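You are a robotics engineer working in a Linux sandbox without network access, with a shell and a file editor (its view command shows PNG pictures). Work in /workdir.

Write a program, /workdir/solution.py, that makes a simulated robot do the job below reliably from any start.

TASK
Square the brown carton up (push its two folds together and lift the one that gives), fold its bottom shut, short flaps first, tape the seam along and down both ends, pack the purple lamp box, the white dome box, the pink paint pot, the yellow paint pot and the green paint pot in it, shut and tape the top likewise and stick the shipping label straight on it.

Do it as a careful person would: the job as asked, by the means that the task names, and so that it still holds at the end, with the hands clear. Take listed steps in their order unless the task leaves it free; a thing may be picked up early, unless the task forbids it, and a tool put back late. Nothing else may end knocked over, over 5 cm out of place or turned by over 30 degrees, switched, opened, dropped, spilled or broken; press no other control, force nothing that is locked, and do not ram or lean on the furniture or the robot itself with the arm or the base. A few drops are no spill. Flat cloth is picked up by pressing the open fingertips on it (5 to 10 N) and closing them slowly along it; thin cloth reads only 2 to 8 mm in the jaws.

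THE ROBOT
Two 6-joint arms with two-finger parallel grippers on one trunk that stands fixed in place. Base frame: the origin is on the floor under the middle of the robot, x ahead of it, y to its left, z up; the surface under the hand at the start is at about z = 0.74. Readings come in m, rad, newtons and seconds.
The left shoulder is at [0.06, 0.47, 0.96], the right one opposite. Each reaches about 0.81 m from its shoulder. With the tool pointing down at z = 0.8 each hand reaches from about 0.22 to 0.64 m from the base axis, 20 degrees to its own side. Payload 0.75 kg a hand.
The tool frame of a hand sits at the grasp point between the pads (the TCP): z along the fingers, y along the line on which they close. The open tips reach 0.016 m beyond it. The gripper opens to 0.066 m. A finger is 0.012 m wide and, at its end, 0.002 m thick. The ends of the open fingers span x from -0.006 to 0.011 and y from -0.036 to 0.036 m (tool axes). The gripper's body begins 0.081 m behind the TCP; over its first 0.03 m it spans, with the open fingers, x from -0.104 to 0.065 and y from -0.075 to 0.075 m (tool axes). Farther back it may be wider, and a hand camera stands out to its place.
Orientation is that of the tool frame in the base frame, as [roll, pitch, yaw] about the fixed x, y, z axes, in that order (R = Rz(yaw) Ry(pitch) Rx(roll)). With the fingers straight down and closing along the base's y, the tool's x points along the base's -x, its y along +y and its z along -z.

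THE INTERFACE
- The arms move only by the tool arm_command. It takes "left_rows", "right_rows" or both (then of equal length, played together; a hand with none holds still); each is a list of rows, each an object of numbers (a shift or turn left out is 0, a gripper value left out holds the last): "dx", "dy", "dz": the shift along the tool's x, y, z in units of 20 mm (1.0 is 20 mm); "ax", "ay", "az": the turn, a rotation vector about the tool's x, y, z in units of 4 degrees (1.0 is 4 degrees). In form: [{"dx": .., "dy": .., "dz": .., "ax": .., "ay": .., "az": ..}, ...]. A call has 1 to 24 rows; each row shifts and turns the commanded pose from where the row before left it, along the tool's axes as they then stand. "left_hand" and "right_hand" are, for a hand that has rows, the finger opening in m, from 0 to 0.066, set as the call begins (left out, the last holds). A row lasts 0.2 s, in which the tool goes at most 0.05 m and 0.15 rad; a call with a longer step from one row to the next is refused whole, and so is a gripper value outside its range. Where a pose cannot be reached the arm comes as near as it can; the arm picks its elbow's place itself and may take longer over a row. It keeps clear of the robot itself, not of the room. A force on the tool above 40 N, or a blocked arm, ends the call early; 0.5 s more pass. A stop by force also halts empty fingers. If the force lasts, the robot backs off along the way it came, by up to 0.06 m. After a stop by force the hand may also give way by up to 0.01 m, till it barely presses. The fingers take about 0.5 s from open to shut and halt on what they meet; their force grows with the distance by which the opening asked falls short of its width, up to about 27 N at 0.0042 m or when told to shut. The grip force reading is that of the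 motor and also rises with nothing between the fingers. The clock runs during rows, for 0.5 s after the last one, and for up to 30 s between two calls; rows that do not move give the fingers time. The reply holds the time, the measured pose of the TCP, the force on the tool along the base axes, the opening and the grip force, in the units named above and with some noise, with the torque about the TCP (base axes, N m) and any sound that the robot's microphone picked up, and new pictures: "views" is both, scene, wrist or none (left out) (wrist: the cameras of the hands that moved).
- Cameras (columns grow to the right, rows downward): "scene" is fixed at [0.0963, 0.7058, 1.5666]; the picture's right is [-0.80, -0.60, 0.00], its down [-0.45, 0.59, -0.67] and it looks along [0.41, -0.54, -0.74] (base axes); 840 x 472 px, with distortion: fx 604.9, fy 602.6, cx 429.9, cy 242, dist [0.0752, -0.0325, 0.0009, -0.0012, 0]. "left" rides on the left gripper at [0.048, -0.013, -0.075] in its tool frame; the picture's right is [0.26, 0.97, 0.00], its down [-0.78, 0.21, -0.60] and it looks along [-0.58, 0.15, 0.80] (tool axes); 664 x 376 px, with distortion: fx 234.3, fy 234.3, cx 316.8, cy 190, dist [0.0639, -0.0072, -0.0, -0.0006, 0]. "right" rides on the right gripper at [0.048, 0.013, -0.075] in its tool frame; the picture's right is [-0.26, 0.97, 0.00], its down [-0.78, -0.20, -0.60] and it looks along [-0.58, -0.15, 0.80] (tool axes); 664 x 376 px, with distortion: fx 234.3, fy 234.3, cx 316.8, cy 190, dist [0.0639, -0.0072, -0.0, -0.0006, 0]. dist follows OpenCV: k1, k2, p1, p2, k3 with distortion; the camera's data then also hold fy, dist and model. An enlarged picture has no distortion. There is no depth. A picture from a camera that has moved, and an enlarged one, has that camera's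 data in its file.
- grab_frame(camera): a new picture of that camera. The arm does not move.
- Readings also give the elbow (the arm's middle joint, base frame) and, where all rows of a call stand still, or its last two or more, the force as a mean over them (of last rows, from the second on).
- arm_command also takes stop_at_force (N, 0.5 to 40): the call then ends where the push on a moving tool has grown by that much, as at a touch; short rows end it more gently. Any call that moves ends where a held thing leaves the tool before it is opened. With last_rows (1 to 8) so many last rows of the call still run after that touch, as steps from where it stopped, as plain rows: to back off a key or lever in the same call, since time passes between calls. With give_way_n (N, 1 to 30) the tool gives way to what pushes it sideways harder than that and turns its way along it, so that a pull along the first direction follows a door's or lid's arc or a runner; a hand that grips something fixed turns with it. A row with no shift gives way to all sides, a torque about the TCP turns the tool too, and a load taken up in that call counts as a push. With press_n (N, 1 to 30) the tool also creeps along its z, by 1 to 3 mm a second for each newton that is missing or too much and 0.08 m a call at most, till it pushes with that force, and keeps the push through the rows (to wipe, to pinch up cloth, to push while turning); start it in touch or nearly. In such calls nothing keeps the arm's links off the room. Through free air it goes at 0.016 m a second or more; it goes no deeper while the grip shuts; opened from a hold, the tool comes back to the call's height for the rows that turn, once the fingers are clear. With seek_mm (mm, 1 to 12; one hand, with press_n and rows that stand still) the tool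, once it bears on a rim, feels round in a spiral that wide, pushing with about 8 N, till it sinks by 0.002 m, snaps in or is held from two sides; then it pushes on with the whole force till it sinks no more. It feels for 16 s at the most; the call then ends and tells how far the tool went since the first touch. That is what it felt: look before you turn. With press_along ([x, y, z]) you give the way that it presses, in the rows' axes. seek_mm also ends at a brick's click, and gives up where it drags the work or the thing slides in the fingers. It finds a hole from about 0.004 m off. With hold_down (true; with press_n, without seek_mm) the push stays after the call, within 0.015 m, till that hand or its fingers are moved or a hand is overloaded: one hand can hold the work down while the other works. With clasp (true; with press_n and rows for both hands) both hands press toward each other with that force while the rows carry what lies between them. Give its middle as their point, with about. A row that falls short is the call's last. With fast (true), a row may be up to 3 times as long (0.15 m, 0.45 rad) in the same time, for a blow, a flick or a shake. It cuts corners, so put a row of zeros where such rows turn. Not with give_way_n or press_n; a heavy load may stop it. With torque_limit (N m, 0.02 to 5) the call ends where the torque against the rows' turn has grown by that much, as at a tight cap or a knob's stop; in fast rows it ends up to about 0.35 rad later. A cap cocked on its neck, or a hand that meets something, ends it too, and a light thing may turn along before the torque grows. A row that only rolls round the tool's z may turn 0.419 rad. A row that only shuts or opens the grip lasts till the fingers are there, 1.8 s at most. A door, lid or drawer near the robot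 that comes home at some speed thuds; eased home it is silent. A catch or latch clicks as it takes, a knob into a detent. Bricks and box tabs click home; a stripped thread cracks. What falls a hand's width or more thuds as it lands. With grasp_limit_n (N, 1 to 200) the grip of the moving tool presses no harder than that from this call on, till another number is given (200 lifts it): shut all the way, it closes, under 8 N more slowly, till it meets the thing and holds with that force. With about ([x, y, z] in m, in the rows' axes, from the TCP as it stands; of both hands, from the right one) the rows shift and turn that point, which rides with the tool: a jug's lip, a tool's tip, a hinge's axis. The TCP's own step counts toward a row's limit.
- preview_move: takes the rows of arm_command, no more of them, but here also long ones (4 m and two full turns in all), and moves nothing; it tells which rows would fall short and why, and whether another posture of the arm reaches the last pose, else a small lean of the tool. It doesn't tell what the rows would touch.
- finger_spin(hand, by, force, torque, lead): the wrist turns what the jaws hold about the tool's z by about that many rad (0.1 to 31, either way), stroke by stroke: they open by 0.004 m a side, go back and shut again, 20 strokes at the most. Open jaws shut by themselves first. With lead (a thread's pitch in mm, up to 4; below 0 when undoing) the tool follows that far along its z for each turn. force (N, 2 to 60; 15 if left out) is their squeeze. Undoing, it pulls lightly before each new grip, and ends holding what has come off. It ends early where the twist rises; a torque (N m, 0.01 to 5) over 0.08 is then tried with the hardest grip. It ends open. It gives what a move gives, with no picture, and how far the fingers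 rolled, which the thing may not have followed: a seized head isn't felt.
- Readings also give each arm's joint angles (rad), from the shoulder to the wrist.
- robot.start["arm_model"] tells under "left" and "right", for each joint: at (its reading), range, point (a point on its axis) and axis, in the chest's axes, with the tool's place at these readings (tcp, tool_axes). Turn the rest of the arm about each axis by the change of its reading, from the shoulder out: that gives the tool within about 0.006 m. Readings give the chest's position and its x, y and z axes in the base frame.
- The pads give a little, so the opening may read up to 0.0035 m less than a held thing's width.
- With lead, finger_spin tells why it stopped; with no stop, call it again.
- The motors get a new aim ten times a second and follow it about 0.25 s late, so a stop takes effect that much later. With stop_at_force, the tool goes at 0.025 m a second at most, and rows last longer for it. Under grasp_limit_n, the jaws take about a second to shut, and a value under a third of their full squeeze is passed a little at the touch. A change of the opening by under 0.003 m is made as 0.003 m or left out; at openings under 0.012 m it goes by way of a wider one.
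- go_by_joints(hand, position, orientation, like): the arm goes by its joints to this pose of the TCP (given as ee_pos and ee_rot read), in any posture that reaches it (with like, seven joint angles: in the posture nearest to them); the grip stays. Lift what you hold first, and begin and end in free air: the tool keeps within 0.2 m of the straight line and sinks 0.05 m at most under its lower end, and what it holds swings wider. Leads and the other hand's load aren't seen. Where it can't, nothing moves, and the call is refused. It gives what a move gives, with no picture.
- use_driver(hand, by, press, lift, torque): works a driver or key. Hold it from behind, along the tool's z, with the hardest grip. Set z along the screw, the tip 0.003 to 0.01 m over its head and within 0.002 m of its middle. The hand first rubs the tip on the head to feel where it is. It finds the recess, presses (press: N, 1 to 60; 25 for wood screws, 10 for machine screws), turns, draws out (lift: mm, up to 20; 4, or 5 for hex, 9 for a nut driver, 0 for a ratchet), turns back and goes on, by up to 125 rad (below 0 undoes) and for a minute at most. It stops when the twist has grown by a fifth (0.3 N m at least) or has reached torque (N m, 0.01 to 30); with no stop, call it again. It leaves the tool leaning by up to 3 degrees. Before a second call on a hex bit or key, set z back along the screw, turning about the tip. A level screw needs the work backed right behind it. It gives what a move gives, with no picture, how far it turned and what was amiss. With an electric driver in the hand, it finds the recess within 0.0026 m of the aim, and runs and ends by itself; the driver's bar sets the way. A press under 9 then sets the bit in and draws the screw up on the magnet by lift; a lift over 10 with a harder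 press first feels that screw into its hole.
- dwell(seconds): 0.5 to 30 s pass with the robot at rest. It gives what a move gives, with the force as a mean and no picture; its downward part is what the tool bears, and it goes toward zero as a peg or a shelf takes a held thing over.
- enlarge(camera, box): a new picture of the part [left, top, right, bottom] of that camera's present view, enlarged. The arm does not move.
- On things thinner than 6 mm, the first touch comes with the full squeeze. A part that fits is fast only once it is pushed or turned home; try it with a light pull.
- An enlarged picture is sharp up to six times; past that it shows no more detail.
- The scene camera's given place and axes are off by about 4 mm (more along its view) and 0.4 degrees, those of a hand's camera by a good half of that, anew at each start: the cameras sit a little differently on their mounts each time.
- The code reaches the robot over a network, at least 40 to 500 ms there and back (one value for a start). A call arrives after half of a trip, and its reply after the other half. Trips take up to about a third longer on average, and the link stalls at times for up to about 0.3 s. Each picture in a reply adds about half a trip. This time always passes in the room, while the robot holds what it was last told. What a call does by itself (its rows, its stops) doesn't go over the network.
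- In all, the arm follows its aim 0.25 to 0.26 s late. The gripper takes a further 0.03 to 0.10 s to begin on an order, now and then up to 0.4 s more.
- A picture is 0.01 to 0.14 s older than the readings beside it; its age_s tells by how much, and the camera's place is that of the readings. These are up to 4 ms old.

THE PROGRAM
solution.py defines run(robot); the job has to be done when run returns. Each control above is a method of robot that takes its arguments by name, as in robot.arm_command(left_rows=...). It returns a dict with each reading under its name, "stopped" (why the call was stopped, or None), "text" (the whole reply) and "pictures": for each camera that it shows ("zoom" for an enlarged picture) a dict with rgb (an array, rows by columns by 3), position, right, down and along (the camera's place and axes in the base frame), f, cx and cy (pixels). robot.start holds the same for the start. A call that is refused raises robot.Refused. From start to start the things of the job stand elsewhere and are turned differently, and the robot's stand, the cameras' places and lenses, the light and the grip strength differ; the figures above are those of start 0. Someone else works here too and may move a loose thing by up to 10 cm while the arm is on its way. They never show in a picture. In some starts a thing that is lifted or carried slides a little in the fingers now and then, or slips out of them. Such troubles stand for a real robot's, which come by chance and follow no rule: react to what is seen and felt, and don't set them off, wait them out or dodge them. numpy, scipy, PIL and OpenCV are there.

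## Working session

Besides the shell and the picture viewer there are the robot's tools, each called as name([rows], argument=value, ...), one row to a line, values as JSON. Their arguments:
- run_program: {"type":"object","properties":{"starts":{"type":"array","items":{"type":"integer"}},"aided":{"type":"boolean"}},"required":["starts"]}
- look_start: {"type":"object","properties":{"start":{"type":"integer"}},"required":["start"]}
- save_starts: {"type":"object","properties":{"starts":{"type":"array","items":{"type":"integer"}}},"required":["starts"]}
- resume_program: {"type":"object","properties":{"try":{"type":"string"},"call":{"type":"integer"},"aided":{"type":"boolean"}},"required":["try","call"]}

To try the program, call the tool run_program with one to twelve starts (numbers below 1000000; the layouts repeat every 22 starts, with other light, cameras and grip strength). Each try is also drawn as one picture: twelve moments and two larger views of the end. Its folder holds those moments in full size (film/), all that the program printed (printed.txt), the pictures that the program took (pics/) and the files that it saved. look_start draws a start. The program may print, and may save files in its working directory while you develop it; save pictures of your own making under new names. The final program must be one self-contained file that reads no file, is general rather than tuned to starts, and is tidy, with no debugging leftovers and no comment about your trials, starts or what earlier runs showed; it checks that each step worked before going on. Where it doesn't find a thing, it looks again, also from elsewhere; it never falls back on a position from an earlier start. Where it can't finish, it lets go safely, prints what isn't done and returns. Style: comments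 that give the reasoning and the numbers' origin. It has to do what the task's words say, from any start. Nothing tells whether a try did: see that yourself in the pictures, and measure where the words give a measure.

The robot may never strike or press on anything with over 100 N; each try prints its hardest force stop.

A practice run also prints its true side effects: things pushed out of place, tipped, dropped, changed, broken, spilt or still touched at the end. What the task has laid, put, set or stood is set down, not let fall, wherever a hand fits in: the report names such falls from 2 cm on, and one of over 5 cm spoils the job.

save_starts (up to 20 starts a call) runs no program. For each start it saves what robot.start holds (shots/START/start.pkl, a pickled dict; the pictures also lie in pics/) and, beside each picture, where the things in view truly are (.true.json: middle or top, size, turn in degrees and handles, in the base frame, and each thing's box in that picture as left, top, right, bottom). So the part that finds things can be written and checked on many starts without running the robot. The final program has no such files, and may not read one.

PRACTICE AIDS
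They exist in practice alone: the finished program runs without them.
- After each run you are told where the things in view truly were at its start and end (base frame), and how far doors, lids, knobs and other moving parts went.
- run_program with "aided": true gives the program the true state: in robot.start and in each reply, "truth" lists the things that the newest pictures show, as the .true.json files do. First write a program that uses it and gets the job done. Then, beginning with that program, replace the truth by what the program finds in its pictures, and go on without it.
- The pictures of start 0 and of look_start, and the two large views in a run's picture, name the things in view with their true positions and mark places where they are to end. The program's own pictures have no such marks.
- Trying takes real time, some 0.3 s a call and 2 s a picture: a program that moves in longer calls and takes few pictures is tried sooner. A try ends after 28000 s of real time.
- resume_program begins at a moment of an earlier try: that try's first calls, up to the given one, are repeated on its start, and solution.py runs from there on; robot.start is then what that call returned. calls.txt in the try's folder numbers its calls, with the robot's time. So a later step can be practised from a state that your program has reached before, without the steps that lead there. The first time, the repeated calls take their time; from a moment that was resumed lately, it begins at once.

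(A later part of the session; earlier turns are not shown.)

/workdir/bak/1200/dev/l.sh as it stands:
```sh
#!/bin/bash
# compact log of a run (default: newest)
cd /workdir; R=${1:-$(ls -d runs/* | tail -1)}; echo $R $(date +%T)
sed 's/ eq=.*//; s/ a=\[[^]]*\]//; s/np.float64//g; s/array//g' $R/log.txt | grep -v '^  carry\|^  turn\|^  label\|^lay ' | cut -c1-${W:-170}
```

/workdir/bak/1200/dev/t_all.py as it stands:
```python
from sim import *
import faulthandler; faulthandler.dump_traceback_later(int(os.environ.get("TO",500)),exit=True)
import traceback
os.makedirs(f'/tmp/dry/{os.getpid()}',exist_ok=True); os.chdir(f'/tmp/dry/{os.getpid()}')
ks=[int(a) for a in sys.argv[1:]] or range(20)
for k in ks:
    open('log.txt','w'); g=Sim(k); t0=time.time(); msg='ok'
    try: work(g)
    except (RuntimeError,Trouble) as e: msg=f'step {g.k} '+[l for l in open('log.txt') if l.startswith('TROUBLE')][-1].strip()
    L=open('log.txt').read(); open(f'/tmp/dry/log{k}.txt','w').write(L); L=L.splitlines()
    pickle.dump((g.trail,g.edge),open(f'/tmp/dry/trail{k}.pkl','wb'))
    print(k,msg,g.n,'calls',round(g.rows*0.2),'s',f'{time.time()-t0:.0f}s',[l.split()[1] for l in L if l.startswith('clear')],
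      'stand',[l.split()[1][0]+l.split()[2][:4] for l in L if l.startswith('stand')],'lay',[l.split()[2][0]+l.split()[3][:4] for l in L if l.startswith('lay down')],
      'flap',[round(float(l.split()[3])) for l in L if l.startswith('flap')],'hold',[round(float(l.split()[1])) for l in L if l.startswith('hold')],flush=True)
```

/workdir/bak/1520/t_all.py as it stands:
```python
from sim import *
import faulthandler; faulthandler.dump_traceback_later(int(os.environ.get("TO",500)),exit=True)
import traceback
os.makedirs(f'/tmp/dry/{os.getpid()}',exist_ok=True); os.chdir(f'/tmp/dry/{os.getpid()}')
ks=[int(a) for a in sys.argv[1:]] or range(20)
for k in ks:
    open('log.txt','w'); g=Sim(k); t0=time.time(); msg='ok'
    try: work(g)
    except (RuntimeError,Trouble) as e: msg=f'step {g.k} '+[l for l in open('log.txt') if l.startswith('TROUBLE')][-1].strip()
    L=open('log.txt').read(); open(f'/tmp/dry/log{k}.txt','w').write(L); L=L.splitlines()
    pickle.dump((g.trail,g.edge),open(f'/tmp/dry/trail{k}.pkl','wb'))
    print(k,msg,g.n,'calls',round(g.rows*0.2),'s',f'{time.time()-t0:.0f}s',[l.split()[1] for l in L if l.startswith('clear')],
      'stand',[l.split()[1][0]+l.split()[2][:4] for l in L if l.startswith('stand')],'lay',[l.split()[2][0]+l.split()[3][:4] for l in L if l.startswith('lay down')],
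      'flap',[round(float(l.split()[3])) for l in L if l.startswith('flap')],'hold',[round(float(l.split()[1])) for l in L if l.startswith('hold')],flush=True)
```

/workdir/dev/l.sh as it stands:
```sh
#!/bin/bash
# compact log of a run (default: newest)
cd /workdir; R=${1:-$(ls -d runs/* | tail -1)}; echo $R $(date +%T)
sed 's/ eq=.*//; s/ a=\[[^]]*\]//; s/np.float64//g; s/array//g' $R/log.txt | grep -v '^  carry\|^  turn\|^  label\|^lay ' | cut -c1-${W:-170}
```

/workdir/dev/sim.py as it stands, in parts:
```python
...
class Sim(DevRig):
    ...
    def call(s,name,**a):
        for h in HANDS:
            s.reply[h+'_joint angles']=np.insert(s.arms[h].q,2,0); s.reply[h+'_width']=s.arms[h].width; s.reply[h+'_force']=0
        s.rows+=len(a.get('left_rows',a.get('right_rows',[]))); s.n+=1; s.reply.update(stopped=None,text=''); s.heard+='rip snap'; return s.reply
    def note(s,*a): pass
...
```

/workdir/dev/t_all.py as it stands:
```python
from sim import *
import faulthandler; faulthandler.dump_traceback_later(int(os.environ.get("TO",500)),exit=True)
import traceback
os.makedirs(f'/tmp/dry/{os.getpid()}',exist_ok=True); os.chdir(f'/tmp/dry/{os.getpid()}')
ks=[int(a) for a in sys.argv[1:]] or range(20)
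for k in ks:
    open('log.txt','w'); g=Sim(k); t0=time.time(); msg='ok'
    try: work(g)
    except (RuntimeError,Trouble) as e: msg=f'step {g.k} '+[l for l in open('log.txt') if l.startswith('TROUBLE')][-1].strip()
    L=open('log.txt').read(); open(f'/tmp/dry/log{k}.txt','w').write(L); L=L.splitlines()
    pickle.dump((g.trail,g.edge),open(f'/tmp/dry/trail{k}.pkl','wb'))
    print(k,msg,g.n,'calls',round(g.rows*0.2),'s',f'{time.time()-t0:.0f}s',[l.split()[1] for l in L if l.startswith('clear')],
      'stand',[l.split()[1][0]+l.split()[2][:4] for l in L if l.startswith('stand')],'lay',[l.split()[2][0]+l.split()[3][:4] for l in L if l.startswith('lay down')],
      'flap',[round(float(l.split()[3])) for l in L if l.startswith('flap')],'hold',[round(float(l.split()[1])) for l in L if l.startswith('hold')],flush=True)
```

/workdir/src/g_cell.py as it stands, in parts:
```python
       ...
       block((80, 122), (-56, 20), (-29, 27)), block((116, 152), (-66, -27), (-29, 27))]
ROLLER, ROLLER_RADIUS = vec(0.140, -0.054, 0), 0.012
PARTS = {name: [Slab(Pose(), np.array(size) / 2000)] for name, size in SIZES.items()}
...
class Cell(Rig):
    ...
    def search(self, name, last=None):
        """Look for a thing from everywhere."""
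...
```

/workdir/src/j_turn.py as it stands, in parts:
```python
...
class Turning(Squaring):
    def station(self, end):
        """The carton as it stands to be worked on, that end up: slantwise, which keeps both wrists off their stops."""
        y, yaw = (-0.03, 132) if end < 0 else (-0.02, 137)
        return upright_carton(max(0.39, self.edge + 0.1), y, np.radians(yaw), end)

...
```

```bash
cd /workdir && sed -i "s/s.heard+='rip snap'/s.heard+='rip'+(' snap' if getattr(s,'stop',None) and s.stop[3]<0 and s.stop[2]<-50 else '')/" dev/sim.py; cd dev; (timeout 570 python t_all.py 0 1 2 3 4 5 6 7 8 9 > /tmp/a0.txt 2>&1 &) ; timeout 570 python t_all.py 10 11 12 13 14 15 16 17 18 19 > /tmp/a1.txt 2>&1; cat /tmp/a0.txt /tmp/a1.txt | cut -c1-200
```

```text
0 ok 393 calls 752 s 83s ['lamp', 'pink'] stand ['l2.84', 'l0.34'] lay ['l2.81'] flap [7, 7, 1, 1, 1, 2, 1, 2, 1, 2] hold [0, 1, 0, 0, 0, 1, 0, 0, 0]
1 ok 369 calls 655 s 104s ['yellow', 'lamp'] stand ['l2.90', 'l0.40'] lay ['l2.80'] flap [7, 7, 1, 1, 1, 2, 1, 1, 1, 2] hold [0, 1, 0, 1, 0, 1, 0, 0, 0]
2 ok 361 calls 689 s 84s ['lamp', 'green'] stand ['l6.29', 'l0.40'] lay ['l2.80'] flap [7, 7, 1, 1, 1, 2, 1, 1, 1, 2] hold [0, 1, 0, 1, 0, 1, 0, 0, 0]
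3 ok 363 calls 665 s 78s ['lamp', 'green', 'pink'] stand ['l2.20', 'l0.43'] lay ['l2.86'] flap [7, 7, 2, 1, 2, 3, 1, 2, 1, 2] hold [0, 1, 0, 0, 0, 1, 0, 0, 0]
4 ok 359 calls 684 s 81s ['lamp'] stand ['l5.74', 'l0.40'] lay ['l2.80'] flap [7, 7, 1, 1, 1, 2, 1, 1, 1, 2] hold [0, 1, 0, 1, 0, 1, 0, 0, 0]
Trouble: there is no room to stand the carton up.
5 step 1 TROUBLE 38 there is no room to stand the carton up stand_up:120 38 calls 64 s 9s ['green'] stand ['linf'] lay [] flap [] hold []
Timeout (0:08:20)!
Thread 0x00007fdb244da780 (most recent call first):
  File "/workdir/src/e_plan.py", line 67 in gaps
  File "/workdir/src/e_plan.py", line 85 in self_gaps
  File "/workdir/src/g_cell.py", line 93 in least
  File "/workdir/src/k_flaps.py", line 27 in <lambda>
  File "/workdir/src/e_plan.py", line 145 in best_chain
  File "/workdir/src/k_flaps.py", line 29 in flap_track
  File "/workdir/src/k_flaps.py", line 37 in push_flaps
  File "/workdir/src/k_flaps.py", line 75 in fold_long_flaps
  File "/workdir/src/p_job.py", line 52 in attempt
  File "/workdir/dev/dv.py", line 194 in work
  File "/workdir/dev/t_all.py", line 8 in <module>
Trouble: neither hand can move the green.
10 step 12 TROUBLE 216 neither hand can move the green pack:119 carry:87 plan_carry:38 216 calls 416 s 38s [] stand ['l1.95', 'l0.51'] lay ['l2.91'] flap [7, 7, 2, 1, 2, 3] hold [0, 1, 0, 0]
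11 ok 342 calls 662 s 115s ['pink'] stand ['l1.60', 'l0.40'] lay ['l2.80'] flap [7, 7, 1, 1, 1, 2, 1, 1, 1, 2] hold [0, 1, 0, 1, 0, 1, 0, 0, 0]
12 ok 385 calls 732 s 84s ['yellow', 'pink'] stand ['l6.29', 'l0.40'] lay ['l2.80'] flap [7, 7, 1, 1, 1, 2, 1, 1, 1, 2] hold [0, 1, 0, 1, 0, 1, 0, 0, 0]
13 ok 357 calls 707 s 87s [] stand ['l6.07', 'l0.40'] lay ['l2.80'] flap [7, 7, 1, 1, 1, 2, 1, 1, 1, 2] hold [0, 1, 0, 1, 0, 1, 0, 0, 0]
14 ok 365 calls 670 s 83s ['lamp', 'yellow'] stand ['l6.54', 'l0.38'] lay ['l2.82'] flap [7, 7, 1, 1, 2, 3, 1, 2, 1, 2] hold [0, 1, 0, 0, 0, 1, 0, 0, 0]
Timeout (0:08:20)!
Thread 0x00007f5eec2d8780 (most recent call first):
  File "/workdir/src/e_plan.py", line 66 in gaps
  File "/workdir/src/e_plan.py", line 61 in gaps
  File "/workdir/src/g_cell.py", line 93 in least
  File "/workdir/src/j_turn.py", line 22 in <lambda>
  File "/workdir/src/e_plan.py", line 121 in all_tracks
  File "/workdir/src/e_plan.py", line 129 in best_track
  File "/workdir/src/j_turn.py", line 21 in press_on
  File "/workdir/src/j_turn.py", line 38 in hold_down
  File "/workdir/src/l_tape.py", line 209 in lay_strip
  File "/workdir/src/l_tape.py", line 224 in tape
  File "/workdir/src/p_job.py", line 52 in attempt
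  File "/workdir/dev/dv.py", line 194 in work
  File "/workdir/dev/t_all.py", line 8 in <module>
```

```bash
cd /workdir && cat src/i_square.py
```

```text
# ----------------------------------------------------------------- squaring
# The flat carton stands open by only 2 degrees, which leaves a push on its folds a lever of
# 3.5 mm, and that only if each fingertip bears with an edge, level with the crease, and the finger
# leans away above it. The left fold's crease is 4 mm over the table, the right one's 10 mm.

TOE, HEEL = vec(-0.0023, 0, 0.016), vec(0.0092, 0, 0.016)     # the corners of the shut fingertips
PAD = vec(0.0035, -OPEN / 2, 0.016)                           # the edge of one open finger's pad
OVERBENT = 135                    # the creases' stop; they keep all but about 42 degrees of a bend that is held


def on_folds(carton, angle, share):
    """The carton's frame and both tools' poses once it stands open by this angle.

    The left fold makes `share` of the way by which the two folds come together."""
    a = np.radians(angle)
    frame = carton.pose * Pose(np.multiply.outer(share, X) * WIDE * (max(np.cos(a), 0) - max(np.cos(np.radians(carton.opened)), 0)))
    # With its heel on the table the left tip's toe meets the crease; it leans further to keep off the rising wall.
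    left = np.radians(np.interp(angle, (FLAT, 21, 65, 90), (24, 27, 38, 48)))
    R = axes_zx((-np.sin(left), -np.cos(left), 0), X)
    toe = vec(LONG / 2 + BOARD * np.sin(a), (HEEL - TOE)[0] * np.sin(left) - BOARD, 0)
    right = np.radians(np.interp(angle, (FLAT, 60, 88, 100), (20, 44, 44, 35)))
    S = axes_zy((np.sin(right), -np.cos(right), 0), X)
    crease = vec(-LONG / 2 - WIDE * np.cos(a), WIDE * np.sin(a), 0)
    return frame, frame * Pose(toe - R @ TOE, R), frame * Pose(crease - S @ PAD, S)


class Squaring(Carrying):

    def plan_squaring(self, reluctance):
        """The carton's frame on its way to a place with room, the left fold's share, and each arm's track.

        reluctance is the price of sliding it at all."""
        carton, fixed = self.carton, self.obstacles("left", ("carton", *ITEMS), other_arm=False)[1:]
        shifts, turns = (np.arange(-8, 9) * 0.015, np.arange(-4, 5) * 7.0) if carton.opened < 15 else ([0.0], [0.0])
        dx, dy, yaw, share = grid(shifts, shifts, turns, [0.1, 0.4, 0.7, 1.0])
        ways = stack([carton.pose.turned(Z, yaw * t, carton.middle.p).shifted(np.c_[dx, dy, 0 * dx] * t) for t in np.linspace(0, 1, 5)])
        slid = Carton(ways[:, -1], carton.opened)
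        tube = on_folds(slid, 90, share)[0]
        middle = tube(Y * WIDE / 2)
        # Standing it up is easiest from about 0.48 m straight ahead.
        price = (((middle[:, 0] - 0.48) / 0.05) ** 2 + (middle[:, 1] / 0.07) ** 2 + (tube.R[:, 0, 0] / 0.4) ** 2
                 + 5 * np.hypot(dx, dy) + np.abs(yaw) / 50 + reluctance * np.any([dx, dy, yaw], 0))
        price[middle[:, 0] < self.edge + 0.1] = np.inf
        angles = np.maximum((0, 35, 65, 90, OVERBENT), carton.opened)
        stages = [on_folds(slid, angle, share) for angle in angles]

        def carton_gaps(poses, angle):
            local = Shape.of(Carton(Pose(), angle).slabs())
            return Shape(poses[:, None](local.p), poses.R[:, None] @ local.R, local.half).gaps(Shape.of(fixed), 0.02)
        # It may lie against a neighbour at first, but must not come any nearer to one.
        sliding = [carton_gaps(ways[:, step], carton.opened) for step in range(5)]
        price += crowding(np.min(sliding, 0), min(sliding[0][0], 0.01) - 0.002, min(sliding[0][0], 0.015))
        price += crowding(np.min([carton_gaps(stage[0], angle) for stage, angle in zip(stages[2:], angles[2:])], 0), 0.002, 0.015)
        tracks = {}
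        for k, (hand, opening, count) in enumerate((("left", 0, 4), ("right", OPEN, 5)), 1):
            ready = stages[0][k].shifted(-SENSE[hand] * 0.012 * stages[0][0].R[..., 0])
            gaps = self.gaps(hand, fixed, opening)
            tracks[hand], price = all_tracks(self.arms[hand], stack([ready.shifted(Z * 0.06), ready] + [stage[k] for stage in stages[1:count]]),
                                             lambda q, step: crowding(gaps(q), 0.005, 0.02), price)
        best = np.argmin(price)
        if not np.isfinite(price[best]):
            raise Trouble("there is no room to square the carton")
        log("squaring", dx[best], dy[best], yaw[best], share[best], price[best])
        return ways[best], share[best], {hand: track[best] for hand, track in tracks.items()}

    def plan_slide(self, way):
        """Tracks with which both hands, pressed on the flat carton over its lowest wall, lead it along a way."""
        tracks, room = {}, self.obstacles("left", ("carton", *ITEMS), other_arm=False)
        for hand, spot in (("left", (0.07, 0.0057, 0)), ("right", (-0.09, 0.0099, 0))):
            R = leanings(40, 10, 30)
            R = R[SENSE[hand] * R[:, :, 2] @ way.R[0, :, 0] > 0.15]
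            steps = [way[k] * way[0].inv() * touching(way[0](spot), -Z, R) for k in range(len(way.p))]
            steps = [steps[0].shifted(Z * 0.05)] + steps + [steps[-1].shifted(Z * 0.05)]
            gaps = [self.gaps(hand, room + (self.sweep("left", tracks["left"][k], 0) if tracks else []), 0, tips=4) for k in range(len(steps))]
            tracks[hand] = best_track(self.arms[hand], stack(steps), lambda q, k: crowding(gaps[k](q)), 3 * (1 + R[:, 2, 2]))[1]
        return tracks

    def slide_flat(self, way):
        tracks = self.plan_slide(way)
        for hand in HANDS:
            self.go(hand, tracks[hand][0], 0.0)
        self.confirm_carton()
        # The fingertips grip card far better than card grips the table.
        pressed = [[self.arms[hand].pressing(q, -7 * Z) for q in tracks[hand][1:-1]] for hand in HANDS]
        self.move(*([tracks[hand][1], track[0]] for hand, track in zip(HANDS, pressed)), speed=0.05, hold=1)
        self.move(*(track[1:] for track in pressed), speed=0.05, spin=12, hold=1)
        # The soft arms leave it some degrees short, so they go on by what is seen to be left.
        self.carton = Carton(way[-1], self.carton.opened)
        self.see_carton()
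        rest = way[-1] * self.carton.pose.inv()
        log("rest", way[-1].gap(self.carton.pose))
        self.move(*(arm.pressing(arm.solve(rest * forward(hand, tracks[hand][-2])), -7 * Z) for hand, arm in self.arms.items()),
                  speed=0.05, spin=12, hold=1)
        self.move(*(self.at(hand).shifted(Z * 0.05) for hand in HANDS), speed=0.08)
        self.carton = Carton(way[-1], self.carton.opened)
        self.see_carton()
        log("rest", way[-1].gap(self.carton.pose))

    def bear(self, stops, hands=HANDS, **options):
        """Lead the fingertips through stops: the carton's angle, the squeeze between its folds
        (below zero: how many mm they stand off), and the right tip's push down along its wall."""
        ways = {hand: [] for hand in hands}
        for angle, squeeze, down in stops:
            frame, left, right = on_folds(self.carton, angle, self.share)
            line = unit(left(TOE) - right(PAD))
            wall = frame.R @ turn(Z, -angle) @ X
            if len(hands) == 1:
                line = frame.R @ turn(Z, 90 - angle) @ X
            push, off = max(squeeze, 0) * line, min(squeeze, 0) * line / 1000
            for hand, pose, force, point in (("left", left.shifted(-off * [1, 1, 0]), -push * [1, 1, 0] - 2 * Z, TOE),
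                                             ("right", right.shifted(off), push + down * wall, PAD)):
                if hand in hands:
                    arm = self.arms[hand]
                    ways[hand].append(arm.pressing(arm.solve(pose.shifted(Z * self.level[hand]), (ways[hand] or [arm.q])[-1]), force, point))
        self.move(**ways, **{"speed": 0.05, "spin": 20, "hold": 1, **options})
        return np.linalg.norm(self.at("left")(TOE) - self.at("right")(PAD))

    def feel_table(self, ready):
        """Each arm's error in height, from a touch of the table. Near its shoulder an arm is stiff, hence the small steps."""
        lowest, depths = {"left": HEEL, "right": PAD}, dict.fromkeys(HANDS, 0.0)
        level = {hand: ready[hand].shifted(Z * (TABLE - ready[hand](lowest[hand])[2])) for hand in HANDS}
        self.move(*(level[hand].shifted(Z * 0.006) for hand in HANDS), speed=0.06)
        for _ in range(5):
            self.move(*(level[hand].shifted(-Z * depths[hand]) for hand in HANDS), speed=0.03, hold=1)
            errors = {hand: self.at(hand)(lowest[hand])[2] - TABLE for hand in HANDS}
            log("feel", {hand: (round(depths[hand] * 1000, 1), round(errors[hand] * 1000, 1), self.reply[hand + "_force"]) for hand in HANDS})
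            free = [hand for hand in HANDS if errors[hand] + depths[hand] < 0.0022]
            if not free:
                break
            depths.update({hand: max(depths[hand] + 0.001, 0.003 - errors[hand]) for hand in free})
        return errors

    def meet_folds(self, tracks, above):
        """Bring the fingertips to the folds, the right one `above` its crease."""
        ready, flat = {hand: forward(hand, track[1]) for hand, track in tracks.items()}, self.carton.opened
        self.level = self.feel_table(ready)
        self.level["right"] += above
        wanted = ready["right"](PAD)[2] + self.level["right"]
        for again in range(4):
            if again:
                self.level["right"] -= 0.6 * error
                self.bear([(flat, -10, 0)])
            # Coming from below each time, the joints' friction errs alike each time.
            self.move(right=ready["right"].shifted(Z * (self.level["right"] - 0.004)), speed=0.05)
            self.bear([(flat, -10, 0), (flat, 4, 0)], speed=0.025)
            error = self.at("right")(PAD)[2] - wanted - 0.0003
            log("height", round(error * 1000, 2), self.at("left")(TOE)[2] - self.level["left"], self.reply["left_force"])
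            if abs(error) < 0.001:
                break

    def break_open(self, tracks):
        """Push the folds together and lift the right one till it gives."""
        start = self.carton.opened
        for above, force in ((0, 24), (0.001, 26), (-0.001, 26), (0.002, 27), (0, 28)):
            self.meet_folds(tracks, above)
            flat = self.bear([(start, 15, 0)], speed=0.025)
            log("flat", flat, self.reply["left_force"])
            if abs(flat - LONG - WIDE) > 0.012:
                raise Trouble("a fingertip missed its fold")
            self.bear([(start, force, 0), (8, force, 0)], speed=0.025, hold=2)
            self.note("lifted")
            # If it gave, its folds have come 6.6 mm nearer at 21 degrees; if not, it has only tilted.
            nearer = flat - self.bear([(14, force - 4, 0), (21, 15, 0)], speed=0.04)
            log("nearer", nearer)
            self.note("21")
            if 0.0035 < nearer < 0.012:
                return
            self.bear([(14, 12, 0), (start, 10, 0), (start, -12, 0)])
            if nearer > 0.012:
                break
        raise Trouble("the carton does not open")

    def open_up(self, share, tracks):
        """Raise the carton to square and beyond, and hold it there till its creases have set."""
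        self.share, self.level, start = share, dict.fromkeys(HANDS, 0.0), self.carton.opened
        for hand, opening in zip(HANDS, (0.0, OPEN)):
            self.go(hand, tracks[hand][0], opening)
        self.confirm_carton()
        if start < 15:
            self.break_open(tracks)
        else:
            self.bear([(start, -12, 0)])
        for angles in np.array_split(np.linspace(max(start, 28), 90, 10), 3):
            stops = [(a, np.interp(a, (21, 65), (14, 7)), np.interp(a, (65, 90), (0, 12))) for a in angles]
            try:
                self.bear(stops, speed=0.04)
            except Trouble:           # the left tip has caught on the table
                self.level["left"] += 0.001
                self.bear(stops[-1:], speed=0.03)
            self.level["left"] += 0.0005
        self.carton = Carton(on_folds(self.carton, 90, share)[0], 90.0)
        self.note("90")
        # Pressed down along its wall, the carton stays put with the right hand alone.
        self.bear([(90, 3, 15)], ["right"])
        self.move(left=self.at("left") * Pose(-Z * 0.07), speed=0.08)
        self.park("left")
        self.bear([(a, 3.5, np.interp(a, (90, 100, 120), (15, 11, 5))) for a in np.linspace(95, OVERBENT + 1, 9)], ["right"])
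        self.note("135")
        self.call("dwell", seconds=18)
        # The tip leaves the fold while that still presses on it, or it would drag it too far back.
        self.bear([(128, 0, 4), (118, 0, 2), (108, 0, 0)], ["right"])
        self.note("108")
        self.move(right=self.at("right").shifted(Z * 0.04 - 0.03 * self.carton.pose.R[:, 0]), speed=0.05)
        self.park("right")

    def square(self):
        for reluctance in (1, 5, 15, 50):
            way, share, tracks = self.plan_squaring(reluctance)
            sliding = max(way[0].gap(way[-1])) > 1e-6
            sweep = [slab for k in range(len(way.p)) for slab in Carton(way[k]).slabs()]
            sweep += Carton(on_folds(Carton(way[-1], self.carton.opened), OVERBENT, share)[0], OVERBENT).slabs() + WORK_SPACE
            for hand, opening in zip(HANDS, (0, OPEN)):
                sweep += self.sweep(hand, np.r_[tracks[hand], self.plan_slide(way)[hand]] if sliding else tracks[hand], opening)
            self.clear(sweep)
            self.save("cleared")
            if not sliding:
                break
            self.slide_flat(way)
        else:
            raise Trouble("the carton does not slide")
        self.save("flat")
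        try:
            self.open_up(share, tracks)
        finally:
            self.carton.opened = max(self.carton.opened, 8)        # no longer known to be flat
        self.see_carton()
        if self.carton.opened < 86:
            raise Trouble("the carton sprang back too far")
```

```bash
cd /workdir && sed -i 's/\bHEEL\b/RIM/g' src/l_tape.py && sed -i 's/^RIM = vec(0.140, -0.062, -0.029)        #/RIM = vec(0.140, -0.062, -0.029)         #/' src/l_tape.py && sed -i 's/else (-0.02, 137)/else (-0.01, 138)/' src/j_turn.py && cat > dev/dups.py <<'F'
import ast,glob,collections
N=collections.defaultdict(list); M=collections.defaultdict(list)
for f in sorted(glob.glob('/workdir/src/*.py')):
    for n in ast.parse(open(f).read()).body:
        if isinstance(n,(ast.FunctionDef,ast.ClassDef)): N[n.name].append(f[13:])
        if isinstance(n,ast.Assign):
            for t in n.targets:
                for e in ast.walk(t):
                    if isinstance(e,ast.Name) and isinstance(e.ctx,ast.Store): N[e.id].append(f[13:])
        if isinstance(n,ast.ClassDef) and (n.name=='Rig' or n.bases and n.bases[0].id not in('Exception','Trouble')):
            for m in n.body:
                if isinstance(m,ast.FunctionDef): M[m.name].append(n.name)
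print({k:v for k,v in N.items() if len(v)>1},{k:v for k,v in M.items() if len(v)>1})
src=''.join(open(f).read() for f in glob.glob('/workdir/src/*.py')); import re
print('attr/method clash',[m for m in M if re.search(r'self\.%s\b[^(\n]*= '%m,src) and re.search(r'self\.%s\s*(,[^=\n(]*)?= '%m,src)])
print('unused',[k for k in list(N)+list(M) if len(re.findall(r'\b%s\b'%k,src))<2])
dv=[n.name for n in ast.parse(open('/workdir/dev/dv.py').read()).body if isinstance(n,ast.FunctionDef)]; print('dev clash',[k for k in dv if k in N])
F
python dev/dups.py; cd dev; python - <<'F'
from sim import *
print([(k,round(Sim(k).edge,3)) for k in range(20)])
F
```

```text
{} {'__init__': ['Rig', 'Cell']}
attr/method clash ['place']
unused ['ROLLER_RADIUS']
dev clash []
[(0, np.float64(0.305)), (1, np.float64(0.256)), (2, np.float64(0.232)), (3, np.float64(0.323)), (4, np.float64(0.271)), (5, np.float64(0.241)), (6, np.float64(0.324)), (7, np.float64(0.299)), (8, np.float64(0.261)), (9, np.float64(0.283)), (10, np.float64(0.334)), (11, np.float64(0.283)), (12, np.float64(0.252)), (13, np.float64(0.241)), (14, np.float64(0.313)), (15, np.float64(0.283)), (16, np.float64(0.264)), (17, np.float64(0.224)), (18, np.float64(0.298)), (19, np.float64(0.275))]
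```

```bash
cd /workdir && sed -i 's/^ROLLER, ROLLER_RADIUS = vec(0.140, -0.054, 0), 0.012/ROLLER = vec(0.140, -0.054, 0)    # its radius is 12 mm/' src/g_cell.py; cd dev; (timeout 570 python t_all.py 10 5 > /tmp/a0.txt 2>&1 &) ; timeout 570 python t_all.py 6 3 > /tmp/a1.txt 2>&1; sleep 15; cat /tmp/a0.txt /tmp/a1.txt | cut -c1-200; grep "carry green\|carry lamp" /tmp/dry/log10.txt | tail -12; cd ..
```

```text
10 ok 354 calls 686 s 76s [] stand ['l6.78', 'l0.40'] lay ['l2.80'] flap [7, 7, 2, 1, 2, 3, 1, 2, 1, 1] hold [0, 1, 0, 0, 0, 1, 0, 0, 0]
5 ok 365 calls 693 s 71s ['green'] stand ['l6.37', 'l0.26'] lay ['l2.79'] flap [7, 7, 1, 1, 1, 2, 1, 2, 1, 2] hold [0, 1, 0, 0, 0, 1, 0, 0, 0]
6 ok 337 calls 623 s 77s ['pink'] stand ['l4.29', 'l0.35'] lay ['l2.77'] flap [7, 7, 2, 1, 2, 3, 1, 2, 1, 2] hold [0, 1, 0, 0, 0, 1, 0, 0, 0]
3 ok 368 calls 687 s 68s ['lamp', 'green', 'pink'] stand ['l5.83', 'l0.35'] lay ['l2.77'] flap [7, 7, 2, 1, 2, 3, 1, 2, 1, 2] hold [0, 1, 0, 0, 0, 1, 0, 0, 0]
  carry lamp right -20 0.0 1.6
  carry lamp right -20 0.0 1.6
  carry lamp right -10 0.0 6.87
  carry lamp right -10 0.0 6.87
  carry green left -30 0.0 3.34
  carry green left -30 0.0 3.34
```

```bash
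cd /workdir && W=190 dev/l.sh runs/084_start29 | awk '/^=== 7/{p=1} p' | head -50
```

```text
=== 7 splay n 237 clock 758.3
   SAW n=239 d=0.029 moved=2 mid=[ 0.403 -0.002  0.793] open=88.0 f1=3 b1=0 | err=[0.9 2.1 0.8] [-0.1 -0.1  0.4] true open=88 1 0
   ROUND lamp 241 moved [7. 3. 0.] true [ 7. -0.  0.]
SAVED splay_1_0 after call 241
flap left front 1.1 [[-0.2, 0.2, -1.0], [-0.2, 0.2, -1.0], [-0.2, -0.0, -1.0], [-0.2, -0.2, -1.0], [-0.2, -0.2, -1.0], [-0.2, -0.2, -1.0], [-0.2, -0.2, -1.0]]
flap right back 1.59 [[0.3, -0.2, -0.9], [0.2, -0.2, -1.0], [0.3, 0.0, -0.9], [0.3, -0.0, -0.9], [0.3, 0.2, -0.9], [0.3, 0.2, -0.9], [0.3, 0.2, -0.9]]
   SAW n=246 d=0.047 moved=1 mid=[ 0.403 -0.002  0.793] open=88.0 f1=3 b1=0 | err=[1.1 1.3 0.5] [ 0.1 -0.1  0.9] true open=88 1 -0
lags [15.4  6.9] [0. 0.]
[pushed] n=247 t=791.7
   l p=[0.484 0.102 0.888] e=[-10 -14  12] F=[-6 -4 12] w=0.0
   r p=[ 0.316 -0.118  0.881] e=[1 4 6] F=[5 7 4] w=0.0
   CARTON  n=247: c=[0.516, 0.013, 0.792] yaw=-68.0 tilt=90 Bb=90 Lb=90 Bt=-72 Ft=-20 Lt=0 Rt=-0 Bw=92 Lw=88
TROUBLE 249 a flap does not give splay:68 push_flaps:60
[trouble] n=249 t=810.9
   l p=[0.462 0.08  0.961] e=[-2 -1  0] F=[ 0  0 -4] w=0.0
   r p=[ 0.341 -0.089  0.959] e=[-1 -1  0] F=[ 0  0 -2] w=0.0
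   CARTON  n=249: c=[0.499, 0.021, 0.792] yaw=-59.0 tilt=90 Bb=90 Bt=-42 Ft=-10 Lt=2 Rt=0 Bw=92 Lw=88 Rw=88
   SAW n=258 d=0.027 moved=38 mid=[ 0.427 -0.031  0.793] open=88.0 f1=-10 b1=-41 | err=[-2.2 -0.5  1. ] [-0.1  0.1 -0.1] true open=88 -44 -44
   ROUND lamp 260 moved [6. 3. 0.] true [ 7. -0.  0.]
SAVED splay_1_1 after call 260
flap left front 2.9 [[-0.5, 0.2, -0.9], [-0.3, 0.2, -0.9], [-0.3, 0.0, -0.9], [-0.3, -0.0, -0.9], [-0.3, -0.2, -0.9], [-0.3, -0.2, -0.9], [-0.3, -0.2, -0.9]]
flap right back 1.28 [[-0.2, -0.2, -1.0], [-0.2, -0.2, -1.0], [-0.0, 0.0, -1.0], [0.0, -0.0, -1.0], [-0.0, 0.2, -1.0], [-0.0, 0.2, -1.0], [-0.0, 0.2, -1.0]]
   SAW n=264 d=0.020 moved=3 mid=[ 0.425 -0.029  0.793] open=88.0 f1=-10 b1=-41 | err=[-4.   1.   0.7] [-0.   0.1  0.3] true open=88 -10 -42
lags [-0.  -3.3] [0. 0.]
[pushed] n=265 t=861.6
   l p=[0.548 0.053 0.875] e=[-2 -1 -1] F=[ 0 -1  3] w=0.0
   r p=[ 0.299 -0.11   0.873] e=[-2 -1 -3] F=[4 4 0] w=0.0
   CARTON  n=265: c=[0.557, 0.04, 0.792] yaw=-67.0 tilt=90 Fb=90 Lb=90 Bt=-42 Ft=-10 Lt=2 Rt=0 Bw=92 Lw=88
=== 8 pack lamp n 267 clock 880.8
   SAW n=271 d=0.026 moved=63 mid=[0.482 0.    0.793] open=88.0 f1=-11 b1=-39 | err=[-2.9 -0.9  0.1] [0.2 0.  0. ] true open=88 -44 -44
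   ROUND lamp 273 moved [6. 3. 0.] true [ 7. -0.  0.]
SAVED packlamp_1_0 after call 273
TROUBLE 273 neither hand can move the lamp pack:119 carry:87 plan_carry:38
[trouble] n=273 t=893.3
   l p=[0.364 0.408 1.091] e=[-2  1 -1] F=[ 2 -2  2] w=0.0
   r p=[ 0.321 -0.644  1.091] e=[0 0 0] F=[ 4 -1  2] w=0.0
   CARTON  n=273: c=[0.559, 0.045, 0.793] yaw=-64.0 tilt=90 Lt=2 Lw=88
   SAW n=274 d=0.026 moved=2 mid=[0.484 0.001 0.793] open=88.0 f1=-10 b1=-40 | err=[-1.5 -0.   0.1] [0.2 0.  0.2] true open=88 -11 -39
   ROUND lamp 276 moved [6. 3. 0.] true [ 7. -0.  0.]
SAVED packlamp_1_1 after call 276
TROUBLE 276 neither hand can move the lamp pack:119 carry:87 plan_carry:38
[trouble] n=276 t=893.3
   l p=[0.364 0.408 1.091] e=[-2  1 -1] F=[ 2 -2  2] w=0.0
   r p=[ 0.321 -0.644  1.091] e=[0 0 0] F=[ 4 -1  2] w=0.0
   CARTON  n=276: c=[0.559, 0.045, 0.793] yaw=-64.0 tilt=90 Lt=2 Lw=88
   SAW n=277 d=0.024 moved=0 mid=[0.484 0.001 0.793] open=88.0 f1=-9 b1=-40 | err=[-1.5  0.2  0.1] [0.2 0.  0.1] true open=88 -10 -40
   ROUND lamp 279 moved [6. 3. 0.] true [ 7. -0.  0.]
SAVED packlamp_1_2 after call 279
TROUBLE 279 neither hand can move the lamp pack:119 carry:87 plan_carry:38
[trouble] n=279 t=893.3
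```

```bash
cd /workdir && W=190 dev/l.sh runs/084_start30 | awk '/^=== 8/{p=1} /^=== 14/{p=0} p' | grep -v "^flap\|^route" | head -70
```

```text
=== 8 pack lamp n 260 clock 781.2
   SAW n=264 d=0.016 moved=2 mid=[ 0.389 -0.     0.793] open=88.0 f1=-43 b1=-39 | err=[-0.2  0.8  0.9] [ 0.2 -0.  -0.1] true open=88 -44 -41
   ROUND lamp 266 moved None true [0. 3. 0.]
SAVED packlamp_1_0 after call 266
   SAW lamp 270 [0.4 3.7 0. ] err (([ 0.3,  1. , -0. ]), (0.3))
   call 271 stopped in row 5 (right hand): the force on the tool passed its limit at 40 N (the readings are from after the stop); the commanded pose is now the measured one ['stopped in row 
TROUBLE 272 a move was stopped (stopped in row 5 (right hand): the force on the tool passed its limit at 40 N (the readings are from after the stop); the commanded pose is now the measured o
[trouble] n=272 t=809.3
   l p=[0.225 0.731 1.088] e=[-5 -3 -3] F=[ 0 -1 -1] w=0.0
   r p=[ 0.323 -0.284  0.79 ] e=[0 0 0] F=[-1 -1  5] w=0.0558
   CARTON  n=272: c=[0.446, 0.068, 0.792] yaw=-41.0 tilt=90 Bb=90 Fb=90 Rb=90 Bt=-41 Rt=0 Bw=92 Rw=88
   SAW n=278 d=0.017 moved=0 mid=[0.389 0.    0.793] open=88.0 f1=-43 b1=-38 | err=[-0.3  0.9  0.9] [ 0.2 -0.  -0.2] true open=88 -43 -41
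   ROUND lamp 280 moved None true [ 54. -22.   0.]
SAVED packlamp_1_1 after call 280
   SAW lamp 284 [ 55.3 -20.9   0. ] err (([ 1.6,  1.1, -0. ]), (1.1))
TROUBLE 284 the lamp was moved pack:119 carry:89 pick_up:55 see_thing:245
[trouble] n=284 t=831.9
   l p=[0.224 0.731 1.089] e=[-6 -3 -2] F=[-1  0  0] w=0.0
   r p=[ 0.317 -0.288  0.835] e=[-2 -2 -1] F=[1 0 1] w=0.0558
   CARTON  n=284: c=[0.446, 0.068, 0.792] yaw=-41.0 tilt=90 Bb=90 Fb=90 Rb=90 Bt=-41 Rt=0 Bw=92 Rw=88
   SAW n=290 d=0.017 moved=0 mid=[ 0.389 -0.     0.793] open=88.0 f1=-42 b1=-38 | err=[-0.4  0.7  0.9] [ 0.2 -0.  -0.1] true open=88 -43 -41
   ROUND lamp 292 moved None true [-2. -1.  0.]
SAVED packlamp_1_2 after call 292
   SAW lamp 296 [0.  0.5 0. ] err (([ 1.6,  1.6, -0. ]), (0.8))
   HELD lamp gripped n=301/301 w=0.035 in tool=[ 6. -0. 18.] tilt=0 yaw=-178.0
   SAW lamp 302 [-1.   0.8  0. ] err (([ 0.6,  1.4, -0. ]), (0.8))
   HELD lamp lifted n=303/303 w=0.035 in tool=[ 6. -0. 18.] tilt=1 yaw=-179.0
   HELD lamp over n=308/308 w=0.035 in tool=[ 6.  1. 17.] tilt=0 yaw=-130.0
   HELD lamp placed n=310/310 w=0.035 in tool=[ 5.  1. 17.] tilt=0 yaw=-130.0 deck=[-31. -29. -81.]
   SAW lamp 313 [-4.5  2.5  0. ] err (([-1.7,  2. ,  2. ]), (-1.1))
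=== 9 pack dome n 313 clock 883.7
   SAW n=316 d=0.019 moved=0 mid=[ 0.389 -0.     0.793] open=88.0 f1=-43 b1=-38 | err=[-0.3  0.4  0.9] [ 0.2 -0.  -0. ] true open=88 -42 -41
SAVED packdome_1_0 after call 318
   SAW dome 320 [0.5 1.5 0. ] err (([-1.1,  1.2,  0. ]), (-0.7))
   HELD dome gripped n=325/325 w=0.05 in tool=[ 7.  0. 22.] tilt=0 yaw=-38.0
   SAW dome 326 [-0.5  0.6  0. ] err (([0.4, 0.8, 0. ]), (-0.4))
   HELD dome lifted n=327/327 w=0.05 in tool=[ 7. -0. 22.] tilt=1 yaw=-38.0
   HELD dome over n=331/331 w=0.05 in tool=[ 8.  1. 20.] tilt=0 yaw=-41.0
   HELD dome placed n=336/336 w=0.05 in tool=[ 8.  2. 20.] tilt=1 yaw=-41.0 deck=[ 23. -58. -72.]
   SAW dome 339 [ 4.9 -1.8  0. ] err (([ 1.1, -0.4,  2. ]), (-1.6))
=== 10 pack pink n 339 clock 927.1
   SAW n=341 d=0.020 moved=0 mid=[ 0.389 -0.     0.793] open=88.0 f1=-43 b1=-38 | err=[-0.4  0.6  0.9] [ 0.2 -0.  -0.1] true open=88 -43 -41
SAVED packpink_1_0 after call 343
   SAW pink 345 [0.5 0.5 0. ] err (([ 0.8, -0.9,  0. ]), (7.3))
   HELD pink gripped n=350/350 w=0.0466 in tool=[ 6.  1. 21.] tilt=0 yaw=-90.0
   SAW pink 351 [1.7 2.1 0. ] err (([ 1.5, -0.9, -1. ]), (-0.3))
   HELD pink lifted n=352/352 w=0.0466 in tool=[ 5.  1. 22.] tilt=1 yaw=-90.0
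   HELD pink over n=355/355 w=0.0466 in tool=[ 4.  1. 21.] tilt=1 yaw=-89.0
   HELD pink placed n=360/360 w=0.0466 in tool=[ 4.  1. 21.] tilt=1 yaw=-89.0 deck=[ 20.  -6. -71.]
   SAW pink 363 [ 3. -3.  0.] err (([-0.2, -1.6,  2. ]), (1.9))
=== 11 pack yellow n 363 clock 967.9
   SAW n=366 d=0.020 moved=4 mid=[0.389 0.004 0.793] open=88.0 f1=-42 b1=-38 | err=[-0.5  0.6  0.8] [ 0.1 -0.1 -0.1] true open=88 -43 -41
SAVED packyellow_1_0 after call 368
   SAW yellow 370 [1. 1. 0.] err (([ 1.7, -0.7,  0. ]), (-0.9))
   HELD yellow gripped n=375/375 w=0.0466 in tool=[ 9.  2. 21.] tilt=0 yaw=-91.0
   SAW yellow 376 [0.  1.8 0. ] err (([1.7, 0.1, 0. ]), (3.7))
   HELD yellow lifted n=377/377 w=0.0466 in tool=[ 8.  2. 21.] tilt=1 yaw=-90.0
   HELD yellow over n=381/381 w=0.0466 in tool=[10. -0. 20.] tilt=0 yaw=99.0
   HELD yellow placed n=383/383 w=0.0466 in tool=[ 9. -0. 20.] tilt=1 yaw=99.0 deck=[ 30.  39. -79.]
   SAW yellow 386 None err None
=== 12 pack green n 386 clock 1009.7
   SAW n=390 d=0.020 moved=0 mid=[0.389 0.003 0.793] open=88.0 f1=-43 b1=-38 | err=[-0.5  0.5  0.8] [ 0.1 -0.1 -0.1] true open=88 -42 -41
SAVED packgreen_1_0 after call 392
   SAW green 395 [ 3.5 -3.   0. ] err (([ 0.4, -1.7, -0. ]), (0.1))
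   HELD green gripped n=399/399 w=0.0462 in tool=[ 9. -1. 20.] tilt=0 yaw=161.0
   SAW green 400 [ 1.  -0.5  0. ] err (([ 0.4, -2.2, -0. ]), (0.1))
   HELD green lifted n=401/401 w=0.0462 in tool=[ 8. -1. 20.] tilt=0 yaw=161.0
   HELD green over n=404/404 w=0.0462 in tool=[ 9.  1. 20.] tilt=0 yaw=-161.0
   HELD green placed n=409/409 w=0.0462 in tool=[ 9.  0. 19.] tilt=1 yaw=-161.0 deck=[-31.  54. -66.]
   SAW green 412 None err None
```

```bash
cd /workdir && W=190 dev/l.sh runs/084_start30 | awk '/^=== 13/{p=1} p' | grep -v "^flap\|^route" | head -36; cat runs/084_start30/printed.txt | tail -5 | cut -c1-600; ls runs/084_start30/pics | awk -F_ '$1>440 && $1<560' | grep png | tr '\n' ' '
```

```text
=== 13 fold_short_flaps n 412 clock 1059.3
   SAW n=415 d=0.022 moved=0 mid=[0.389 0.003 0.793] open=88.0 f1=-43 b1=-38 | err=[-0.5  0.3  0.8] [ 0.1 -0.1 -0.1] true open=88 -43 -41
SAVED fold_short_flaps_1_0 after call 417
   SAW n=422 d=0.022 moved=1 mid=[0.389 0.004 0.793] open=88.0 f1=-43 b1=-37 | err=[-1.5  0.7  0.5] [ 0.  -0.   0.2] true open=88 -43 -41
lags [16.1  8.3] [0. 0.]
lags [14.3 -1.7] [9.7 5. ]
lags [14.3 -1.6] [14.  4.]
[pushed] n=426 t=1105.2
   l p=[0.324 0.062 0.83 ] e=[15 -9 25] F=[11 -9 22] w=0.0
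   r p=[ 0.46  -0.06   0.814] e=[-4  3  1] F=[-6 -2  1] w=0.0
   CARTON  n=426: c=[0.445, 0.074, 0.792] yaw=-42.0 tilt=90 Bb=90 Fb=90 Lb=90 Rb=90 Lt=126 Rt=153 Lw=88 Rw=88
=== 14 fold_long_flaps n 428 clock 1125.5
   SAW n=433 d=0.026 moved=7 mid=[0.385 0.009 0.793] open=88.0 f1=-42 b1=-39 | err=[1.1 0.9 0.8] [-1.4 -1.9  0.9] true open=88 -43 -41
SAVED fold_long_flaps_1_0 after call 435
   SAW n=441 d=0.024 moved=1 mid=[0.384 0.009 0.793] open=88.0 f1=-42 b1=-38 | err=[-0.6  0.8  0.6] [0.  0.  0.1] true open=88 -43 -41
   call 442 stopped in row 17 (left hand): the arm was blocked (hand on something outside); the commanded pose is now the measured one ['stopped in row 17 (left hand): the arm was blocked (h
TROUBLE 444 a move was stopped (stopped in row 17 (left hand): the arm was blocked (hand on something outside); the commanded pose is now the measured one) fold_long_flaps:75 push_flaps:42 m
[trouble] n=444 t=1173.8
   l p=[0.479 0.115 0.884] e=[1 1 0] F=[3 2 2] w=0.0
   r p=[ 0.343 -0.034  0.877] e=[0 1 0] F=[-3 -5  2] w=0.0
   CARTON  n=444: c=[0.469, 0.104, 0.792] yaw=-43.0 tilt=90 Bb=90 Fb=90 Bt=18 Ft=-0 Lt=76 Rt=93 Bw=92 Lw=88
   SAW n=453 d=0.076 moved=58 mid=[0.418 0.056 0.793] open=88.0 f1=-30 b1=-5 | err=[ 4.9 15.1  0.9] [ 0.  -0.2  1. ] true open=88 -42 4
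SAVED fold_long_flaps_1_1 after call 455
   SAW n=460 d=0.029 moved=18 mid=[0.411 0.04  0.793] open=88.0 f1=-15 b1=7 | err=[-2.4 -1.3  0.6] [-0.  -0.  -0.2] true open=88 -13 4
TROUBLE 460 the carton was moved fold_long_flaps:75 push_flaps:40 confirm_carton:217
[trouble] n=460 t=1223.0
   l p=[0.528 0.186 0.896] e=[-1  0 -1] F=[-5  1  1] w=0.0
   r p=[ 0.304 -0.076  0.893] e=[0 0 0] F=[0 0 2] w=0.0
   CARTON  n=460: c=[0.472, 0.108, 0.792] yaw=-43.0 tilt=90 Bb=90 Fb=90 Bt=4 Ft=-13 Lt=76 Rt=93 Bw=92
   SAW n=469 d=0.028 moved=1 mid=[0.412 0.04  0.793] open=88.0 f1=-14 b1=7 | err=[-1.  -0.9  0.9] [ 0.  -0.2 -0.6] true open=88 -15 4
SAVED fold_long_flaps_1_2 after call 471
   SAW n=476 d=0.030 moved=1 mid=[0.411 0.04  0.793] open=88.0 f1=-15 b1=7 | err=[-2.5 -0.9  0.6] [-0.  -0.  -0.1] true open=88 -13 4
   call 477 stopped in row 15 (left hand): the arm was blocked; the commanded pose is now the measured one ['stopped in row 15 (left hand): the arm was blocked; the commanded pose is now the
TROUBLE 479 a move was stopped (stopped in row 15 (left hand): the arm was blocked; the commanded pose is now the measured one) fold_long_flaps:75 push_flaps:42 move:186 play:140 after_stop:
[trouble] n=479 t=1273.6
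   l p=[0.508 0.143 0.89 ] e=[ 1  1 -1] F=[4 0 2] w=0.0
Trouble: the carton was moved.
Trouble: a move was stopped (stopped in row 15 (left hand): the arm was blocked; the commanded pose is now the measured one).
Trouble: a move was stopped (stopped in row 16 (left hand): the arm was blocked (hand on something outside); the commanded pose is now the measured one).
Trouble: a move was stopped (stopped in row 11 (right hand): the force on the tool passed its limit at 50 N (the readings are from after the stop); the commanded pose is now the measured one).
EXC dv.Trouble: a move was stopped (stopped in row 11 (right hand): the force on the tool passed its limit at 50 N (the readings are from after the stop); the commanded pose is now the measured one)
441_zoom.png 442_zoom.png 445_left.png 450_left.png 462_left.png 466_zoom.png 467_zoom.png 468_zoom.png 473_zoom.png 485_zoom.png 486_zoom.png 487_zoom.png 493_zoom.png 506_zoom.png 507_zoom.png 508_zoom.png 513_zoom.png 523_zoom.png 524_zoom.png 525_zoom.png 530_zoom.png 543_zoom.png 544_zoom.png 545_zoom.png 550_zoom.png 
```

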